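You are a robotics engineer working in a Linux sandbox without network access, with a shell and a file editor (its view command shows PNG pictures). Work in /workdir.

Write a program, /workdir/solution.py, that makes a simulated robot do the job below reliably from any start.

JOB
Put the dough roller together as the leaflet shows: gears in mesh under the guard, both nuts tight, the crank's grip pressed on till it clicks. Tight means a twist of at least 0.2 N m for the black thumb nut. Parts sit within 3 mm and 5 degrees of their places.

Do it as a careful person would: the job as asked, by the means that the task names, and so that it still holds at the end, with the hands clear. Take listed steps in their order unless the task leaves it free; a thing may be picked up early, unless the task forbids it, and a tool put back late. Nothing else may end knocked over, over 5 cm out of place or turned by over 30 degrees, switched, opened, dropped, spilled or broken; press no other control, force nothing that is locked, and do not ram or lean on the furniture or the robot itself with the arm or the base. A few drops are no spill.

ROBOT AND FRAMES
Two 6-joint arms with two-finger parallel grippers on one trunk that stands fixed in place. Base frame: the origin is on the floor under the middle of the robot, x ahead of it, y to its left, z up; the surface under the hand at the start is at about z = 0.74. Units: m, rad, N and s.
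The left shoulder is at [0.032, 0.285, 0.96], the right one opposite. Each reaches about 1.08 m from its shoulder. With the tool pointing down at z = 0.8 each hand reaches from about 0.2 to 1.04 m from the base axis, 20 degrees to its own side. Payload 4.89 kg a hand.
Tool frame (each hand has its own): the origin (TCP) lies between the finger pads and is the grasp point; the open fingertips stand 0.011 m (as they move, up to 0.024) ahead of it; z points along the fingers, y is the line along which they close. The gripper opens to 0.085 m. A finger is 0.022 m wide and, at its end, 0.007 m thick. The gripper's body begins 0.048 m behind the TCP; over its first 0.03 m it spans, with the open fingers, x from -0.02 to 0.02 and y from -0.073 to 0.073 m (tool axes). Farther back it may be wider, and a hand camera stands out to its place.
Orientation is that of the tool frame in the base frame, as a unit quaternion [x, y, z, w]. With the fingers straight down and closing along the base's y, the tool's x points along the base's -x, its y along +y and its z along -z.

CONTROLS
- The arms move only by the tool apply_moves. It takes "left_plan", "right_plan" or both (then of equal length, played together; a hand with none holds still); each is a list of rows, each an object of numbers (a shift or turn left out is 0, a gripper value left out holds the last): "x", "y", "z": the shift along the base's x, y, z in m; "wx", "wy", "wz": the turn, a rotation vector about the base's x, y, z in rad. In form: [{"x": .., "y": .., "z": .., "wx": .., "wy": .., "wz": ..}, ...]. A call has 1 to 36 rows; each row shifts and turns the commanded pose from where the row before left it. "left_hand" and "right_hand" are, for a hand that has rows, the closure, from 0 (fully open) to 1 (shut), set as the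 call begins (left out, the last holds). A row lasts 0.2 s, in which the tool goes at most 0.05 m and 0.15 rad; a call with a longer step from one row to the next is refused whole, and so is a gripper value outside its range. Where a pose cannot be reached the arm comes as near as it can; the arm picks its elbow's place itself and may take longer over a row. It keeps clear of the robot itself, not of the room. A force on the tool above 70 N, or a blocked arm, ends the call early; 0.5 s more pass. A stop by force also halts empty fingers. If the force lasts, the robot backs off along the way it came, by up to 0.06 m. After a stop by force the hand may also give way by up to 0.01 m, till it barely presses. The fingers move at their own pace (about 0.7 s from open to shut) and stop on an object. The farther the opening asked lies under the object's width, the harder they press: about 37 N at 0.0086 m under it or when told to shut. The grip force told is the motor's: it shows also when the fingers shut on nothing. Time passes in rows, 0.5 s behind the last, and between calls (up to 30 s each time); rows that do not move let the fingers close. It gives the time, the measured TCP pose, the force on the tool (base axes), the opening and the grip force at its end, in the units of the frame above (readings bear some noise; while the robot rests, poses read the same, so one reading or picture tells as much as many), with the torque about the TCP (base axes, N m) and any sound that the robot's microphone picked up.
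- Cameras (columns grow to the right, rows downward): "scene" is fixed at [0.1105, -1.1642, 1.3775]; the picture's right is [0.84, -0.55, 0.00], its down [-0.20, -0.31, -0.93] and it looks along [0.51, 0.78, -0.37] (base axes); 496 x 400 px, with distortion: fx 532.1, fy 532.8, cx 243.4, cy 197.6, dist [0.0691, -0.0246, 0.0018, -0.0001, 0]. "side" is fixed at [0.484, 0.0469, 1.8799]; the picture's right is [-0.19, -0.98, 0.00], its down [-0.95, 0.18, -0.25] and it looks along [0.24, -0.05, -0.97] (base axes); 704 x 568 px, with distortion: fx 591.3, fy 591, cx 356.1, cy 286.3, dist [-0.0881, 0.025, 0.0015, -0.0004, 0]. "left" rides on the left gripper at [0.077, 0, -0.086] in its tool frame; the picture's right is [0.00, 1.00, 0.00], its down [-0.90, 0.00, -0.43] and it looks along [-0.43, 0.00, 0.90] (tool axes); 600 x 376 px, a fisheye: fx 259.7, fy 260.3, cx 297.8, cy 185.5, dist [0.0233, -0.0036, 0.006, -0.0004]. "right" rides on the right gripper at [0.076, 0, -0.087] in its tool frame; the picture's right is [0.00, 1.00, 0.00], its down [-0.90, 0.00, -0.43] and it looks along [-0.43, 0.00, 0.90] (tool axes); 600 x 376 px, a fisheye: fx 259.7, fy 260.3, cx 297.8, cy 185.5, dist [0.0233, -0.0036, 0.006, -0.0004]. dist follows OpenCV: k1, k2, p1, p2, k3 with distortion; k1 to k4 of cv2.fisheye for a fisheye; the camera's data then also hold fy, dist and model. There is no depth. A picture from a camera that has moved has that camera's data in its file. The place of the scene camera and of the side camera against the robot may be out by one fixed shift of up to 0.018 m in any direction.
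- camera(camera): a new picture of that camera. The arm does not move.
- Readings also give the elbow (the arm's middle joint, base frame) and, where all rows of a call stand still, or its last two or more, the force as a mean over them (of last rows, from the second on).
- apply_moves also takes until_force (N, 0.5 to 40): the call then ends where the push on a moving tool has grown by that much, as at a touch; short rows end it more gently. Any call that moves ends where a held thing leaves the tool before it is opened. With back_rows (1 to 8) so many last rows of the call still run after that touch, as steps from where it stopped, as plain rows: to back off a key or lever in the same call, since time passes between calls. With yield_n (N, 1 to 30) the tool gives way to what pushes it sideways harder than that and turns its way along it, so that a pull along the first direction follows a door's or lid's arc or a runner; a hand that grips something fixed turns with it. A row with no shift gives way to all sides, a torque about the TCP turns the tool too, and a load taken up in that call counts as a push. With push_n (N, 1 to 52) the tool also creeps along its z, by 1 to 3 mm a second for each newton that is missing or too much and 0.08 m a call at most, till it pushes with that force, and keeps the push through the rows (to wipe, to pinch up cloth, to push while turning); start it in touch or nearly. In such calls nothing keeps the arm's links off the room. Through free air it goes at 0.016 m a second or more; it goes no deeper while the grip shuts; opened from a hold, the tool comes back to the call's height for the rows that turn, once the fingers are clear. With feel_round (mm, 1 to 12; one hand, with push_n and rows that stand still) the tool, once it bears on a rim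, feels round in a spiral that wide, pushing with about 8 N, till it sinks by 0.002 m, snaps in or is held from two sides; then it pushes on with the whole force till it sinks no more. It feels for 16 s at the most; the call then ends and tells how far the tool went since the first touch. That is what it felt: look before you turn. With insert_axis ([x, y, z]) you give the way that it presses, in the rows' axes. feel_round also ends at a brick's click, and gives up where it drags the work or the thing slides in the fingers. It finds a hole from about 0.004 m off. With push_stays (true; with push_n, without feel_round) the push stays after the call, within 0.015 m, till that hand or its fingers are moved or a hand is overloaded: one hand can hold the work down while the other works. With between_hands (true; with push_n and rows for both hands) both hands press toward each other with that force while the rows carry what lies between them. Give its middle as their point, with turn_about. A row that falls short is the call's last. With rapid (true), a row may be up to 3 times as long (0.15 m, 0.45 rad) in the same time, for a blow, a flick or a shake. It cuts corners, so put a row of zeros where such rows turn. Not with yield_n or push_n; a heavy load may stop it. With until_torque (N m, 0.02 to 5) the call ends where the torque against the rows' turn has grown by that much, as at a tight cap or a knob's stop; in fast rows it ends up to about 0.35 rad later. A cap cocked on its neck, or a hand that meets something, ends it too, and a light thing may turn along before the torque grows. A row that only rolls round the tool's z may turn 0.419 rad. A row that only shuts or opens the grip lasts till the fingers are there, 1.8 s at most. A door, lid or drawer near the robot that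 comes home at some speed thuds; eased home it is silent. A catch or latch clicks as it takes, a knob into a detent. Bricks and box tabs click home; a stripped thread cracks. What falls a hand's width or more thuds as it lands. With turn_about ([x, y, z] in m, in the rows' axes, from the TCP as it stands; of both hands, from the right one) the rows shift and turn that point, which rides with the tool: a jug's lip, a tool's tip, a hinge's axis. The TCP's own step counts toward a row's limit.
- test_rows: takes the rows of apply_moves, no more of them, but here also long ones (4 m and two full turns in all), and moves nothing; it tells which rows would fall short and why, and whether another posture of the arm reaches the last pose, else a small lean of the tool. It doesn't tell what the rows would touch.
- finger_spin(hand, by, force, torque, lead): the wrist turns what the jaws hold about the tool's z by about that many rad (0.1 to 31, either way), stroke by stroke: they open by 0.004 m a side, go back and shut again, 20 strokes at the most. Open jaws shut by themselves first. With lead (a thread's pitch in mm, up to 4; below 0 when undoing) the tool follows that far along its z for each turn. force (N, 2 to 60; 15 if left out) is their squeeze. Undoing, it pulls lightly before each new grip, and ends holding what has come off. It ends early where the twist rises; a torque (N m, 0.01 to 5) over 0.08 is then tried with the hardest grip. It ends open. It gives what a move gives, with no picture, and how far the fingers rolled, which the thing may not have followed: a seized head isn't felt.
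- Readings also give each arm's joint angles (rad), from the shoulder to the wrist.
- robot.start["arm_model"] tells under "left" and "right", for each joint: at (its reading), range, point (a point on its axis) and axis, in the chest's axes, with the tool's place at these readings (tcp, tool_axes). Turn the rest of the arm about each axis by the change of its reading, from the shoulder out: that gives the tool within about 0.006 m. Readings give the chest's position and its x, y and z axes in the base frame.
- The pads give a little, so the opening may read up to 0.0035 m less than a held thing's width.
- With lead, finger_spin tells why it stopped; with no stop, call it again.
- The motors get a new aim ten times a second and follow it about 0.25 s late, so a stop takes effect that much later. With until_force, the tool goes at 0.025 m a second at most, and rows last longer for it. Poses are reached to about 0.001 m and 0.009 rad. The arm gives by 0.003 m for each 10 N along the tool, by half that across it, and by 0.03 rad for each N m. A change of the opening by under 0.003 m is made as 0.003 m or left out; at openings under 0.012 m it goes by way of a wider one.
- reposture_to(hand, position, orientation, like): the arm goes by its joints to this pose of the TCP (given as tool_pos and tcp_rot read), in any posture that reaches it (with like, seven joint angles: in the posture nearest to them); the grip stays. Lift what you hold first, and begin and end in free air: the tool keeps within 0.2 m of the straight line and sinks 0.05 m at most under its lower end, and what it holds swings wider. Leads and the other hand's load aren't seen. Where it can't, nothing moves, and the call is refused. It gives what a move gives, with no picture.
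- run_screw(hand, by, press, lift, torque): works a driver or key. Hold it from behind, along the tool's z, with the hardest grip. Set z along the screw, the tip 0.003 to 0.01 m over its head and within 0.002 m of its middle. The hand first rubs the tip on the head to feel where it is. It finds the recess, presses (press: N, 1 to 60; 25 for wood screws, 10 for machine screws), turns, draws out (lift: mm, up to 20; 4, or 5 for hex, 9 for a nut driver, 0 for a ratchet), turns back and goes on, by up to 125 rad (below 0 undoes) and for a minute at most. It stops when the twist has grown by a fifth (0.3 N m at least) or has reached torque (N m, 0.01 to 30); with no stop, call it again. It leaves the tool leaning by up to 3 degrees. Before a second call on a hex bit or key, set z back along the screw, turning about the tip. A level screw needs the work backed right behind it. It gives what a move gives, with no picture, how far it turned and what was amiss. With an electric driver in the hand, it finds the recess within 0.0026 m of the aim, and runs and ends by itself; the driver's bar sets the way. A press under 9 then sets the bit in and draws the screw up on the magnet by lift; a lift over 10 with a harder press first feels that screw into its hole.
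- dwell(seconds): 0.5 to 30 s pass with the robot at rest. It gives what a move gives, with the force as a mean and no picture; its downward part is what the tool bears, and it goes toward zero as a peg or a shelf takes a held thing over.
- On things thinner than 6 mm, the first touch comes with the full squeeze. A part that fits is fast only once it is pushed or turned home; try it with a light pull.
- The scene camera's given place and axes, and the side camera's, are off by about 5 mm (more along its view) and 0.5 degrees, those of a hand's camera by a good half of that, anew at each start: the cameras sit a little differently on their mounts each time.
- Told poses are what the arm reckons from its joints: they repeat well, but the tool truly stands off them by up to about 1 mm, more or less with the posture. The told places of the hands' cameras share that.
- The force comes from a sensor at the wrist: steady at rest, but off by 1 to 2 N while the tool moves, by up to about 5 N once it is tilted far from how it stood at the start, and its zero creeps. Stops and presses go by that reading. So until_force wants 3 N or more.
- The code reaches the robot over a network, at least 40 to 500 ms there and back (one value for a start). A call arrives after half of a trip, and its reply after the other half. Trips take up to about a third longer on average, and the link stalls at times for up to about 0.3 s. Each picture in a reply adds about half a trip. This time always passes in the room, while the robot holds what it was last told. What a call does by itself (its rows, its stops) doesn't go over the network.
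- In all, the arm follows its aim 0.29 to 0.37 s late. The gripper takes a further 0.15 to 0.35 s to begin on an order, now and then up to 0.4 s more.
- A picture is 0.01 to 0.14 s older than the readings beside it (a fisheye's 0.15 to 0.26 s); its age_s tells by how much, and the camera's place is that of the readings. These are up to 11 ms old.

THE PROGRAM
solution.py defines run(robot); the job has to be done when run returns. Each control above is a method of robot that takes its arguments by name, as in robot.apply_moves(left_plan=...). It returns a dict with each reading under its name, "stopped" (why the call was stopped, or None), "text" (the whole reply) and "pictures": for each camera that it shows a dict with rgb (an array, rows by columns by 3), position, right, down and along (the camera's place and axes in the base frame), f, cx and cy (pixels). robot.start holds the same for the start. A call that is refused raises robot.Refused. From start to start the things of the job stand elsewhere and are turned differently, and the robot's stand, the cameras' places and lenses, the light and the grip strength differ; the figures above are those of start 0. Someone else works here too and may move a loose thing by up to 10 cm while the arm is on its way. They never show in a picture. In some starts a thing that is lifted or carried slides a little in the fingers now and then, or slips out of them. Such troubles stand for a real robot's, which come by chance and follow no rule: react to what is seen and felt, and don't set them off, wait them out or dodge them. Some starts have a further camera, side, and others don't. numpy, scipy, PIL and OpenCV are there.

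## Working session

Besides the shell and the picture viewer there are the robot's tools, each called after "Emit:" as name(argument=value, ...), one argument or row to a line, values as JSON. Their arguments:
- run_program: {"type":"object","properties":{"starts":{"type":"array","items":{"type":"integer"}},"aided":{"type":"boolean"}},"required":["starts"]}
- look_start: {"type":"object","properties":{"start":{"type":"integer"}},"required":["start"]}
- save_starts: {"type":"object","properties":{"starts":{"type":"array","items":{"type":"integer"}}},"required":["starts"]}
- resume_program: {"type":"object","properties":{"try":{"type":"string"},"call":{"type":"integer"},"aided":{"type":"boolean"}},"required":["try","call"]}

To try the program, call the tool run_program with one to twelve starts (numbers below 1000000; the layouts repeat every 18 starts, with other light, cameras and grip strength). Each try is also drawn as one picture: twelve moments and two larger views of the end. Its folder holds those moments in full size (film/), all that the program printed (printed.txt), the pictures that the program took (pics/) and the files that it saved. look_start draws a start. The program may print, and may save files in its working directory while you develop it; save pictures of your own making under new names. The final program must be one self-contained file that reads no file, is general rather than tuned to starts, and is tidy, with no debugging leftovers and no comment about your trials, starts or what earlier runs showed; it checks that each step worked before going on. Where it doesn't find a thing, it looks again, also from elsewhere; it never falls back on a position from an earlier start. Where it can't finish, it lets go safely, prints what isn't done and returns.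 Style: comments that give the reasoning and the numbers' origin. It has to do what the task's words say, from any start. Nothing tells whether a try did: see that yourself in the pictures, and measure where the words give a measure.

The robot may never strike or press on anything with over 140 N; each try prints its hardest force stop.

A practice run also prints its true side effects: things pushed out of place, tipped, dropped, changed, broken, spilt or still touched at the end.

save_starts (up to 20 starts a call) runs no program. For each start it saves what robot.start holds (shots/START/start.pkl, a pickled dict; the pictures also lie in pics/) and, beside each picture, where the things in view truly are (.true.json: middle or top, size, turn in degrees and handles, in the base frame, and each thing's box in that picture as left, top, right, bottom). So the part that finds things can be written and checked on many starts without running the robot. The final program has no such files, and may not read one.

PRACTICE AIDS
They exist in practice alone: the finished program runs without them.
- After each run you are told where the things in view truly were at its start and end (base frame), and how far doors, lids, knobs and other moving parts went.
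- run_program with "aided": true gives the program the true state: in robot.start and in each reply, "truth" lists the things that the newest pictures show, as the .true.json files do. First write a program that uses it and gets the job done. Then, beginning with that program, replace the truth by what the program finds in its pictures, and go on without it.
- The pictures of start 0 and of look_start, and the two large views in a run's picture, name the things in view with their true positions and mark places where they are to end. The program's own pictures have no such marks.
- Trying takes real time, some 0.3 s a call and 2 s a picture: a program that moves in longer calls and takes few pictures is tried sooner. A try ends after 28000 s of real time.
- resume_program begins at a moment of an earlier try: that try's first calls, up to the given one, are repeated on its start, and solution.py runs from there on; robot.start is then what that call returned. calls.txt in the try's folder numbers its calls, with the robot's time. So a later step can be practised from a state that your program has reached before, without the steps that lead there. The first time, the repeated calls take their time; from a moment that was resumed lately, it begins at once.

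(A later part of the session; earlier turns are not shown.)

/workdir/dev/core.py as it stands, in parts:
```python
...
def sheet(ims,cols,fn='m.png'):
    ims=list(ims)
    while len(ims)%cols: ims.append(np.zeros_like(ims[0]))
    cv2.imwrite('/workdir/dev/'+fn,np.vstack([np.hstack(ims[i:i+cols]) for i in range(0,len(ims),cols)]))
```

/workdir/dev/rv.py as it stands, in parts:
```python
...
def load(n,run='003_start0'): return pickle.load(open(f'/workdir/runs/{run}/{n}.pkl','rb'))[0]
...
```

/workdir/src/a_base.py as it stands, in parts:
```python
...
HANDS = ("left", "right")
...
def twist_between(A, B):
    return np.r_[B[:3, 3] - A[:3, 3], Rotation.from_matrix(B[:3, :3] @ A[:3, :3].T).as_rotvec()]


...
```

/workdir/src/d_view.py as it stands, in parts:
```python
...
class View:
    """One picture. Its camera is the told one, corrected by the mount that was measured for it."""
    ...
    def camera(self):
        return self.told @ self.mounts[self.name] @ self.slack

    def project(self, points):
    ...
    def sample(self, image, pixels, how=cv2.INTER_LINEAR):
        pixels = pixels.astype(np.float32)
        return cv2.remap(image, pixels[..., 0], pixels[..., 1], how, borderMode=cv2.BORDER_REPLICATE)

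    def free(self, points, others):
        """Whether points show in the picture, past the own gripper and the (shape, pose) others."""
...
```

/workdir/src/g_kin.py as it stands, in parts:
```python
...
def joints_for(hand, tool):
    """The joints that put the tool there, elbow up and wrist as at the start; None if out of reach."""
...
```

Emit:
run_program(
  starts=[5],
  aided=true,
)

```text
start 5: the program ran to its end; ended at 224 s after 136 calls; force stops 0; side effects: none; picture: runs/006_start5/film.png
truly, at the start (base frame, m): blue roller frame middle [0.549, 0.045, 0.833], turned -1.0 degrees; long drive roller middle [0.536, 0.402, 0.769], turned 72.0 degrees; short top roller middle [0.609, 0.399, 0.769], turned 75.0 degrees; top plate middle [0.46, -0.185, 0.76], turned -86.0 degrees; red gear guard middle [0.332, -0.357, 0.751], turned 177.0 degrees; bronze bearing block middle [0.336, -0.218, 0.758], turned -167.0 degrees; black keeper block middle [0.368, -0.271, 0.753], turned 178.0 degrees; white dough table middle [0.73, -0.286, 0.798], turned 169.0 degrees; bronze bearing block middle [0.643, -0.127, 0.758], turned -8.0 degrees; black keeper block middle [0.325, -0.139, 0.753], turned 19.0 degrees; white dough table middle [0.665, -0.443, 0.798], turned -40.0 degrees; roller crank middle [0.446, 0.489, 0.76], turned -76.0 degrees; black thumb nut middle [0.647, 0.183, 0.747], turned 95.0 degrees; black thumb nut middle [0.613, 0.259, 0.747], turned 163.0 degrees; walnut crank grip middle [0.691, 0.317, 0.751], turned -139.0 degrees; beech parts board middle [0.463, -0.23, 0.754], turned -86.0 degrees
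truly, at the end (base frame, m): blue roller frame middle [0.499, 0.056, 0.836], turned 44.0 degrees; long drive roller middle [0.536, 0.402, 0.769], turned 72.0 degrees; short top roller middle [0.609, 0.399, 0.769], turned 75.0 degrees; top plate middle [0.461, -0.188, 0.76], turned -87.0 degrees; red gear guard middle [0.332, -0.357, 0.751], turned 177.0 degrees; bronze bearing block middle [0.336, -0.218, 0.758], turned -167.0 degrees; black keeper block middle [0.368, -0.271, 0.753], turned 178.0 degrees; white dough table middle [0.73, -0.286, 0.798], turned 169.0 degrees; bronze bearing block middle [0.643, -0.127, 0.758], turned -8.0 degrees; black keeper block middle [0.325, -0.139, 0.753], turned 19.0 degrees; white dough table middle [0.665, -0.443, 0.798], turned -40.0 degrees; roller crank middle [0.446, 0.489, 0.76], turned -76.0 degrees; black thumb nut middle [0.647, 0.183, 0.747], turned 95.0 degrees; black thumb nut middle [0.613, 0.259, 0.747], turned 163.0 degrees; walnut crank grip middle [0.691, 0.317, 0.751], turned -139.0 degrees; beech parts board middle [0.464, -0.233, 0.754], turned -87.0 degrees
left [array([ 0.23870168,  0.44780205,  1.7301575 ,  2.2576628 ,  1.23058836,
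       -1.33585076]), array([ 0.22683595,  0.29261721,  2.03349319,  2.62236743,  1.38340775,
       -0.54797282])]
right [array([ 0.49767353,  0.29044479,  1.99684322,  2.46471078,  1.26858057,
       -1.02858415]), array([ 0.37389044,  0.35691471,  1.80043919,  2.01851199,  1.2494885 ,
       -1.98738541])]
shut [([5.1, 1.0, -0.2], [-0.24, 0.05, 0.02], 0.014), ([-2.8, -1.4, 0.7], [0.1, 0.1, 0.14], 0.014)] None
lift [([3.3, 0.6, -14.9], [-0.04, 0.11, 0.03], 0.014), ([-2.9, -0.6, -11.7], [0.15, 0.05, 0.07], 0.014)] None
turn [([1.7, 0.2, -14.3], [-0.09, 0.15, 0.02], 0.014), ([-2.1, -0.5, -10.0], [0.21, -0.15, 0.05], 0.014)] None
lower [([-0.8, 2.3, -6.5], [-0.34, 0.09, 0.01], 0.014), ([-2.8, 1.2, 1.8], [-0.09, 0.13, 0.01], 0.014)] None
open [([0.3, 1.4, 0.8], [-0.18, 0.08, -0.07], 0.0336), ([-0.4, -0.3, 0.8], [0.04, -0.08, 0.02], 0.0336)] None
 [([0.2, 0.7, 0.2], [-0.11, 0.03, -0.05], 0.0336), ([-1.1, -1.5, 0.3], [0.21, -0.12, -0.05], 0.0336)] None
```

```bash
cd /workdir && python3 - <<'E'
exec(open('/workdir/dev/core.py').read())
np.set_printoptions(precision=1,suppress=True,linewidth=170)
log=pickle.load(open('runs/006_start5/log.pkl','rb'))
for tag,d,r in log:
    if tag in('tinyx','tinyw','rep','still','down','hop'):
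        a,t,q=d['left'];qa=joints_for('left',a)
        print(tag,twist_between(a,t)*1e3,(q*1e3).astype(int),(q-qa)*1e3)
E
```

```text
tinyx [-0.2  0.3 -0.2  0.   0.   0. ] [ 274  522 1141 1665 1571  274] [-1.2 -2.2  2.6  2.4  0.2 -1.2]
tinyx [-0.4  0.3 -0.2  0.   0.   0. ] [ 274  522 1141 1665 1571  274] [-1.1 -2.7  3.3  2.7  0.2 -1.1]
tinyx [-0.6  0.3 -0.2  0.   0.   0. ] [ 274  522 1141 1665 1571  274] [-1.  -3.1  4.   2.9  0.2 -1. ]
tinyx [-0.8  0.3 -0.2  0.   0.   0. ] [ 274  522 1141 1665 1571  274] [-1.  -3.6  4.8  3.2  0.2 -1. ]
tinyx [ 0.   0.9 -0.2  0.   0.   0. ] [ 274  525 1138 1663 1571  274] [-0.9 -1.1  2.5  1.4  0.2 -0.9]
tinyx [-0.2  0.9 -0.2  0.   0.   0. ] [ 274  524 1138 1663 1571  274] [-0.8 -2.5  3.2  1.7  0.2 -0.8]
tinyx [-0.4  0.9 -0.2  0.   0.   0. ] [ 274  524 1138 1663 1571  274] [-0.7 -3.   4.   1.9  0.2 -0.7]
tinyx [-0.6  0.9 -0.2  0.   0.   0. ] [ 274  524 1138 1663 1571  274] [-0.6 -3.5  4.7  2.2  0.2 -0.6]
tinyx [ 0.1  0.5 -0.1  0.   0.   0. ] [ 274  527 1134 1662 1571  274] [-0.6 -1.   1.4  1.5  0.2 -0.6]
tinyx [-0.1  0.7  0.   0.   0.   0. ] [ 274  527 1134 1662 1571  274] [-0.5 -1.4  2.1  1.7  0.2 -0.5]
tinyx [-0.3  0.7  0.   0.   0.   0. ] [ 274  527 1134 1662 1571  274] [-0.4 -1.9  2.9  2.   0.2 -0.4]
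tinyx [-0.5  0.7  0.   0.   0.   0. ] [ 274  527 1134 1662 1571  274] [-0.3 -2.4  3.6  2.2  0.2 -0.3]
tinyx [-0.7  0.7  0.   0.   0.   0. ] [ 274  527 1134 1662 1571  274] [-0.3 -2.8  4.3  2.5  0.2 -0.3]
tinyx [ 0.   0.9 -0.1  0.   0.   0. ] [ 272  529 1131 1662 1571  272] [-2.2 -1.3  2.1  2.8  0.2 -2.2]
tinyx [-0.2  0.9 -0.1  0.   0.   0. ] [ 272  529 1131 1662 1571  272] [-2.1 -1.8  2.8  3.   0.2 -2.1]
tinyx [-0.5  0.9 -0.1  0.   0.   0. ] [ 272  529 1131 1662 1571  272] [-2.  -2.3  3.5  3.3  0.2 -2. ]
tinyx [-0.7  0.9 -0.1  0.   0.   0. ] [ 272  529 1131 1662 1571  272] [-2.  -2.7  4.3  3.5  0.2 -2. ]
tinyx [-0.8  0.9 -0.1  0.   0.   0. ] [ 272  529 1131 1662 1571  272] [-1.9 -3.2  5.   3.8  0.2 -1.9]
tinyx [-0.1  0.5 -0.1  0.   0.   0. ] [ 272  532 1127 1660 1571  272] [-1.8 -0.7  1.7  2.1  0.2 -1.8]
tinyx [-0.3  0.5 -0.1  0.   0.   0. ] [ 272  532 1127 1660 1571  272] [-1.7 -1.1  2.5  2.3  0.2 -1.7]
tinyx [-0.5  0.5 -0.1  0.   0.   0. ] [ 272  532 1127 1660 1571  272] [-1.6 -1.6  3.2  2.6  0.2 -1.6]
tinyx [-0.7  0.5 -0.1  0.   0.   0. ] [ 272  532 1127 1660 1571  272] [-1.6 -2.1  3.9  2.8  0.2 -1.6]
tinyx [0.  0.5 0.  0.  0.  0. ] [ 272  532 1126 1658 1571  272] [-1.5 -2.6  3.7  1.1  0.2 -1.5]
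tinyx [-0.2  0.5  0.1  0.   0.   0. ] [ 272  532 1126 1658 1571  272] [-1.4 -3.   4.4  1.4  0.2 -1.4]
tinyx [-0.4  0.5  0.1  0.   0.   0. ] [ 272  532 1126 1658 1571  272] [-1.3 -3.5  5.2  1.6  0.2 -1.3]
tinyw [-0.4  0.5  0.1 -2.   0.   0. ] [ 272  532 1126 1658 1571  272] [-2.  -4.1  6.2  2.6 -1.7 -2. ]
tinyw [-0.4  0.5  0.1 -4.   0.   0. ] [ 272  532 1126 1658 1571  272] [-2.7 -4.6  7.2  3.6 -3.6 -2.7]
tinyw [-0.3  0.6  0.2  2.   2.   0. ] [ 276  538 1117 1649 1578  276] [ 0.7  0.8 -0.8 -4.4  1.4  0.7]
tinyw [-0.4  0.4  0.1 -0.   2.   0. ] [ 276  538 1117 1649 1578  276] [ 0.   0.2  0.2 -3.4 -0.5  0. ]
tinyw [-0.4  0.4  0.1 -2.   2.   0. ] [ 276  538 1117 1649 1578  276] [-0.6 -0.3  1.2 -2.4 -2.4 -0.6]
tinyw [-0.4  0.4  0.1 -4.   2.   0. ] [ 276  538 1117 1649 1578  276] [-1.3 -0.9  2.2 -1.4 -4.3 -1.3]
tinyw [-0.4  0.4  0.1 -6.   2.   0. ] [ 276  538 1117 1649 1578  276] [-1.9 -1.5  3.2 -0.4 -6.3 -2. ]
tinyw [-0.4  0.4  0.1 -0.  -2.  -0. ] [ 278  538 1117 1651 1587  278] [-0.6 -2.   4.2  2.6  0.8 -0.6]
tinyw [-0.4  0.4  0.2 -2.  -2.  -0. ] [ 278  538 1117 1651 1587  278] [-1.3 -2.6  5.2  3.6 -1.1 -1.3]
tinyw [-0.3  0.4  0.2 -4.  -2.  -0. ] [ 278  538 1117 1651 1587  278] [-1.9 -3.2  6.2  4.6 -3.  -2. ]
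tinyw [-0.4  0.4  0.2 -6.  -2.  -0. ] [ 278  538 1117 1651 1587  278] [-2.6 -3.7  7.2  5.6 -4.9 -2.6]
tinyw [-0.3  0.3  0.2 -0.   2.   0. ] [ 281  541 1110 1642 1593  281] [-0.2 -1.3  1.3 -2.4 -0.9 -0.3]
tinyw [-0.3  0.4  0.2 -2.   2.   0. ] [ 281  541 1110 1642 1593  281] [-0.9 -1.9  2.3 -1.4 -2.8 -1. ]
tinyw [-0.3  0.4  0.2 -4.   2.   0. ] [ 281  541 1110 1642 1593  281] [-1.5 -2.5  3.3 -0.4 -4.7 -1.6]
tinyw [-0.3  0.4  0.2 -6.   2.   0. ] [ 281  541 1110 1642 1593  281] [-2.2 -3.   4.3  0.6 -6.6 -2.3]
rep [-0.2  0.4  0.1 -4.   2.  -0. ] [ 274  522 1141 1663 1567  272] [-1.3 -1.7  1.9  0.1 -3.8 -3.3]
rep [-0.1  0.4  0.6 -4.   0.  -0. ] [ 274  522 1140 1663 1567  272] [-1.3 -1.7  0.9  0.1 -3.8 -3.3]
rep [ 0.2  0.7  0.1 -4.   2.  -0. ] [ 274  522 1140 1663 1567  272] [-1.3 -1.7  0.9  0.1 -3.8 -3.3]
rep [-0.1  0.5  0.3 -4.   0.  -0. ] [ 274  522 1140 1663 1567  272] [-1.3 -1.7  0.9  0.1 -3.8 -3.3]
rep [ 0.3  0.6  0.3 -4.   0.  -0. ] [ 272  524 1140 1663 1567  272] [-3.3  0.3  0.9  0.1 -3.8 -3.3]
rep [-0.3  0.4  0.2 -4.   0.  -0. ] [ 274  522 1141 1663 1567  274] [-1.3 -1.7  1.9  0.1 -3.8 -1.3]
still [-0.3  0.4  0.3 -4.   0.  -0. ] [ 274  522 1141 1663 1567  274] [-1.3 -1.7  1.9  0.1 -3.8 -1.3]
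still [-0.3  0.4  0.3 -4.   0.  -0. ] [ 274  522 1141 1663 1567  274] [-1.3 -1.7  1.9  0.1 -3.8 -1.3]
still [-0.3  0.4  0.3 -4.   0.  -0. ] [ 274  522 1141 1663 1567  274] [-1.3 -1.7  1.9  0.1 -3.8 -1.3]
still [-0.3  0.4  0.3 -4.   0.  -0. ] [ 274  522 1141 1663 1567  274] [-1.3 -1.7  1.9  0.1 -3.8 -1.3]
still [-0.3  0.4  0.3 -4.   0.  -0. ] [ 274  522 1141 1663 1567  274] [-1.3 -1.7  1.9  0.1 -3.8 -1.3]
down [-0.1  0.4  0.1 -4.   2.  -0. ] [ 274  524 1145 1669 1567  274] [-1.3 -0.2  1.5  1.3 -3.8 -1.3]
down [-0.1  0.4  0.  -4.   2.  -0. ] [ 274  524 1150 1674 1567  274] [-1.3 -0.7  2.2  1.4 -3.8 -1.3]
down [-0.2  0.4  0.3 -4.   2.  -0. ] [ 274  524 1154 1677 1567  274] [-1.3 -1.3  1.9 -0.4 -3.8 -1.3]
down [ 0.   0.3  0.1 -4.   0.  -0. ] [ 274  524 1157 1682 1567  272] [-1.3 -1.8  0.6 -0.2 -3.8 -3.3]
down [-0.1  0.3  0.2 -4.   0.  -0. ] [ 274  525 1162 1688 1567  272] [-1.3 -1.4  1.4  1.  -3.8 -3.3]
down [-0.1  0.5  0.5 -4.   2.  -0. ] [ 274  525 1166 1691 1567  272] [-1.3 -2.   1.2 -0.8 -3.8 -3.3]
down [-0.1  0.4  0.2 -4.   2.  -0. ] [ 274  527 1171 1696 1567  272] [-1.3 -0.6  2.  -0.6 -3.8 -3.3]
down [-0.2  0.3  0.4 -4.   2.  -0. ] [ 274  527 1175 1702 1567  272] [-1.3 -1.3  1.9  0.6 -3.8 -3.3]
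down [-0.1  0.6  0.3 -4.   2.  -0. ] [ 274  527 1178 1707 1567  272] [-1.3 -2.   0.8  0.8 -3.8 -3.3]
down [-0.1  0.3  0.4 -4.   2.  -0. ] [ 274  529 1183 1710 1567  272] [-1.3 -0.7  1.7 -1.  -3.8 -3.3]
down [ 0.   0.4  0.3 -4.   2.  -0. ] [ 274  529 1187 1716 1567  272] [-1.3 -1.4  1.7  0.3 -3.8 -3.3]
down [ 0.1  0.6  0.2 -4.   2.  -0. ] [ 274  531 1190 1721 1567  272] [-1.3 -0.1  0.7  0.5 -3.8 -3.3]
down [ 0.   0.3  0.3 -4.   2.  -0. ] [ 274  531 1194 1724 1567  272] [-1.3 -0.9  0.7 -1.2 -3.8 -3.3]
down [ 0.   0.4  0.3 -4.   2.  -0. ] [ 274  531 1199 1730 1567  272] [-1.3 -1.7  1.8  0.1 -3.8 -3.3]
down [ 0.   0.5  0.3 -4.   2.  -0. ] [ 274  532 1203 1735 1567  272] [-1.3 -1.5  1.9  0.4 -3.8 -3.3]
down [ 0.   0.6  0.4 -4.   2.  -0. ] [ 274  532 1206 1740 1567  272] [-1.3 -2.3  1.   0.7 -3.8 -3.3]
down [ 0.   0.5  0.4 -4.   2.  -0. ] [ 274  534 1210 1744 1567  272] [-1.3 -1.2  1.1 -0.  -3.8 -3.3]
down [-0.1  0.4  0.3 -4.   2.  -0. ] [ 274  534 1215 1749 1567  272] [-1.3 -2.1  2.3  0.3 -3.8 -3.3]
down [ 0.   0.6  0.3 -4.   2.  -0. ] [ 274  536 1218 1754 1567  272] [-1.3 -1.   1.6  0.6 -3.8 -3.3]
down [-0.1  0.6  0.3 -4.   2.  -0. ] [ 274  536 1222 1758 1567  272] [-1.3 -1.9  1.8 -0.1 -3.8 -3.3]
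hop [-0.2  0.6  0.1 -4.   0.  -0. ] [ 274  524 1141 1665 1567  274] [-1.8 -1.1  1.7  0.6 -3.8 -1.8]
hop [-0.3  0.3  0.3 -4.   2.  -0. ] [ 274  518 1143 1663 1567  272] [-0.8 -2.5  1.   0.5 -3.8 -2.8]
hop [-0.3  0.8  0.  -4.   2.  -0. ] [ 272  522 1143 1663 1567  272] [-2.6 -1.7  4.   0.3 -3.8 -2.6]
hop [ 0.   0.9 -0.  -4.   2.  -0. ] [ 272  524 1141 1665 1567  271] [-2.1 -1.3  1.7  0.4 -3.8 -3.1]
hop [ 0.2  0.6  0.2 -4.   2.  -0. ] [ 274  525 1134 1660 1567  274] [-2.3 -1.4  0.2 -0.2 -3.8 -2.3]
hop [-0.3  0.7  0.2 -4.   2.  -0. ] [ 272  520 1145 1665 1567  272] [-2.5 -1.3  2.4  1.1 -3.8 -2.5]
hop [-0.1  0.4  0.2 -4.   2.  -0. ] [ 274  522 1143 1665 1567  274] [-1.6 -1.2  0.6 -0.6 -3.8 -1.6]
hop [ 0.1  1.1  0.1 -4.   2.  -0. ] [ 272  520 1145 1663 1567  272] [-3.1 -1.5  3.2 -0.3 -3.8 -3.1]
hop [-0.5  0.5  0.2 -4.   2.  -0. ] [ 274  522 1140 1662 1567  274] [-1.5 -2.3  4.3  2.  -3.8 -1.5]
hop [-0.2  0.1 -0.2 -4.   2.  -0. ] [ 272  524 1138 1663 1567  272] [-2.4 -1.5  2.3  1.9 -3.8 -2.4]
hop [-0.6  0.4  0.1 -4.   2.  -0. ] [ 274  522 1143 1665 1567  274] [-1.4 -3.   4.   1.  -3.8 -1.4]
hop [-0.   0.5  0.6 -4.   2.  -0. ] [ 272  524 1138 1662 1567  272] [-3.  -0.8 -0.5 -1.2 -3.8 -3. ]
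hop [-0.1  0.2  0.1 -4.   2.  -0. ] [ 272  522 1140 1662 1567  272] [-2.2 -0.5  1.3  0.7 -3.8 -2.2]
hop [ 0.1  0.9  0.7 -4.   2.  -0. ] [ 272  522 1141 1663 1567  272] [-3.2 -1.  -0.2 -1.2 -3.8 -3.2]
hop [ 0.2  0.3 -0.5 -4.   2.  -0. ] [ 274  524 1140 1663 1567  274] [-1.6 -0.6  1.7  0.1 -3.8 -1.6]
hop [-0.5  0.5  0.2 -4.   0.  -0. ] [ 274  524 1138 1662 1567  274] [-1.7 -2.1  3.2  1.1 -3.8 -1.7]
hop [-0.1  0.5  0.2 -4.   2.  -0. ] [ 272  518 1145 1663 1567  272] [-2.7 -2.8  2.9  0.1 -3.8 -2.7]
hop [-0.3  0.6 -0.1 -4.   2.  -0. ] [ 272  520 1148 1667 1567  272] [-2.4 -1.8  3.7  0.9 -3.8 -2.4]
hop [ 0.   0.4 -0.  -4.   2.  -0. ] [ 274  524 1140 1663 1567  274] [-2.3  0.2  0.7 -0.1 -3.8 -2.3]
hop [ 0.2  0.5  0.4 -4.   2.  -0. ] [ 274  525 1138 1663 1567  274] [-1.8 -1.   0.  -0.9 -3.8 -1.8]
```

```bash
cd /workdir && cat > dev/ortho.py <<'E'
exec(open('/workdir/dev/core.py').read())
ims=[]
for s in range(9):
    log,tr=pickle.load(open(f'runs/005_start{s}/log.pkl','rb'))
    M={h:np.eye(4) for h in HANDS}
    vs=[View(h,p,M,T,o) for h,tag,p,T,o in log]
    X,Y=np.meshgrid(np.arange(1.25,.1,-.0028),np.arange(.9,-.8,-.0028),indexing='ij');P=np.stack([X,Y,0*X+.75],-1)
    best=np.full(X.shape,9.);out=np.zeros(X.shape+(3,),np.uint8)
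    for v in vs:
        px=v.project(P);d=np.linalg.norm(P-v.camera[:3,3],axis=-1)
        d[~v.free(P.reshape(-1,3),[]).reshape(X.shape)]=9
        m=d<best;out[m]=v.sample(v.rgb,px)[m];best[m]=d[m]
    ims.append(out[...,::-1])
sheet(ims,3)
E
python3 dev/ortho.py
```

```text
(no output)
```

View /workdir/dev/m.png

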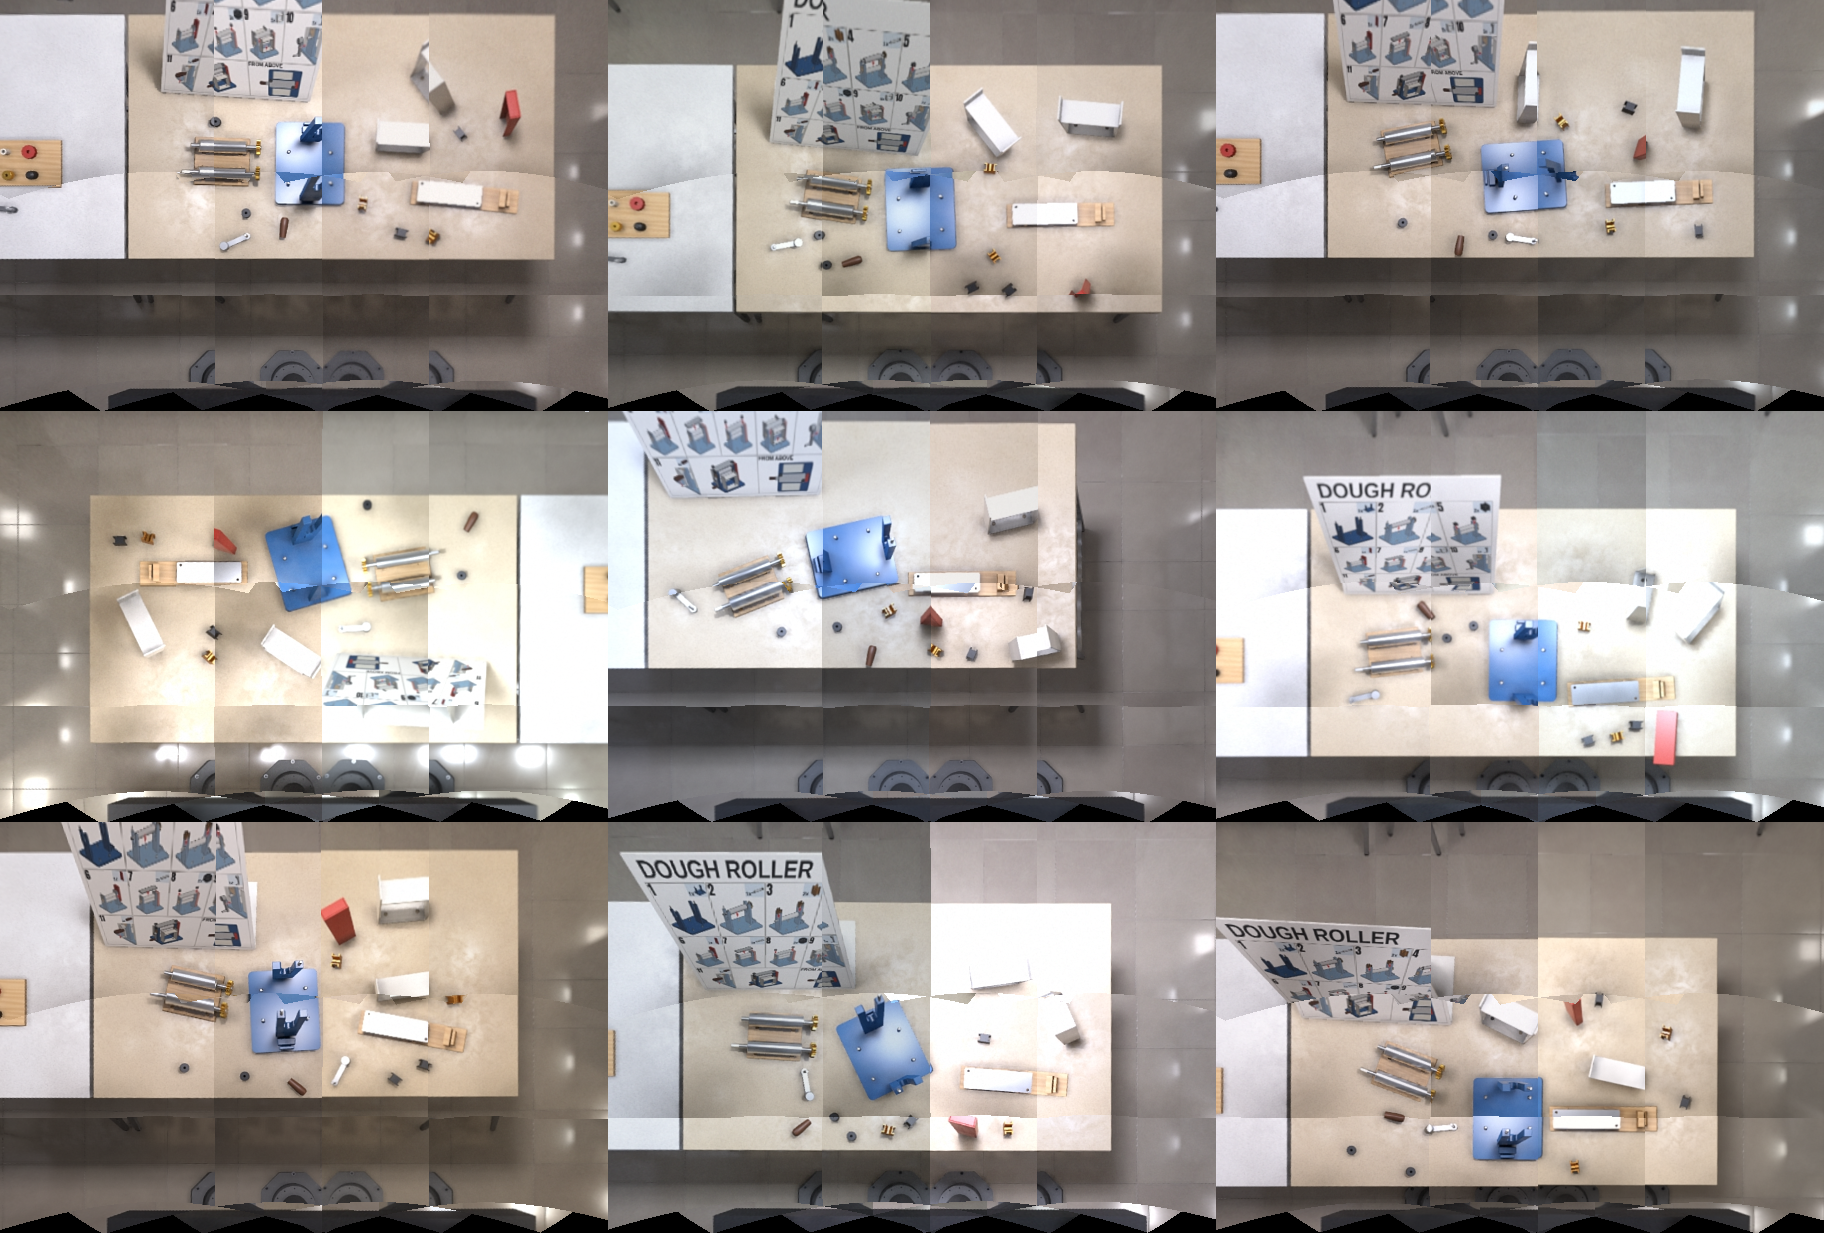

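```bash
cd /workdir && python3 - <<'E'
exec(open('/workdir/dev/core.py').read())
log,tr=pickle.load(open(f'runs/005_start7/log.pkl','rb'))
ims=[l[2]['rgb'][...,::-1] for l in log[6:]]
print([ (int(i.mean()),int(i[94:282,150:450].mean())) for i in ims])
log,tr=pickle.load(open(f'runs/005_start3/log.pkl','rb'))
ims+=[l[2]['rgb'][...,::-1] for l in log[6:9]]
print([ (int(i.mean()),int(i[94:282,150:450].mean())) for i in ims])
sheet(ims,3)
E
```

```text
[(131, 176), (150, 189), (150, 160), (159, 172), (164, 219), (152, 210)]
[(131, 176), (150, 189), (150, 160), (159, 172), (164, 219), (152, 210), (164, 212), (181, 225), (145, 163)]
```

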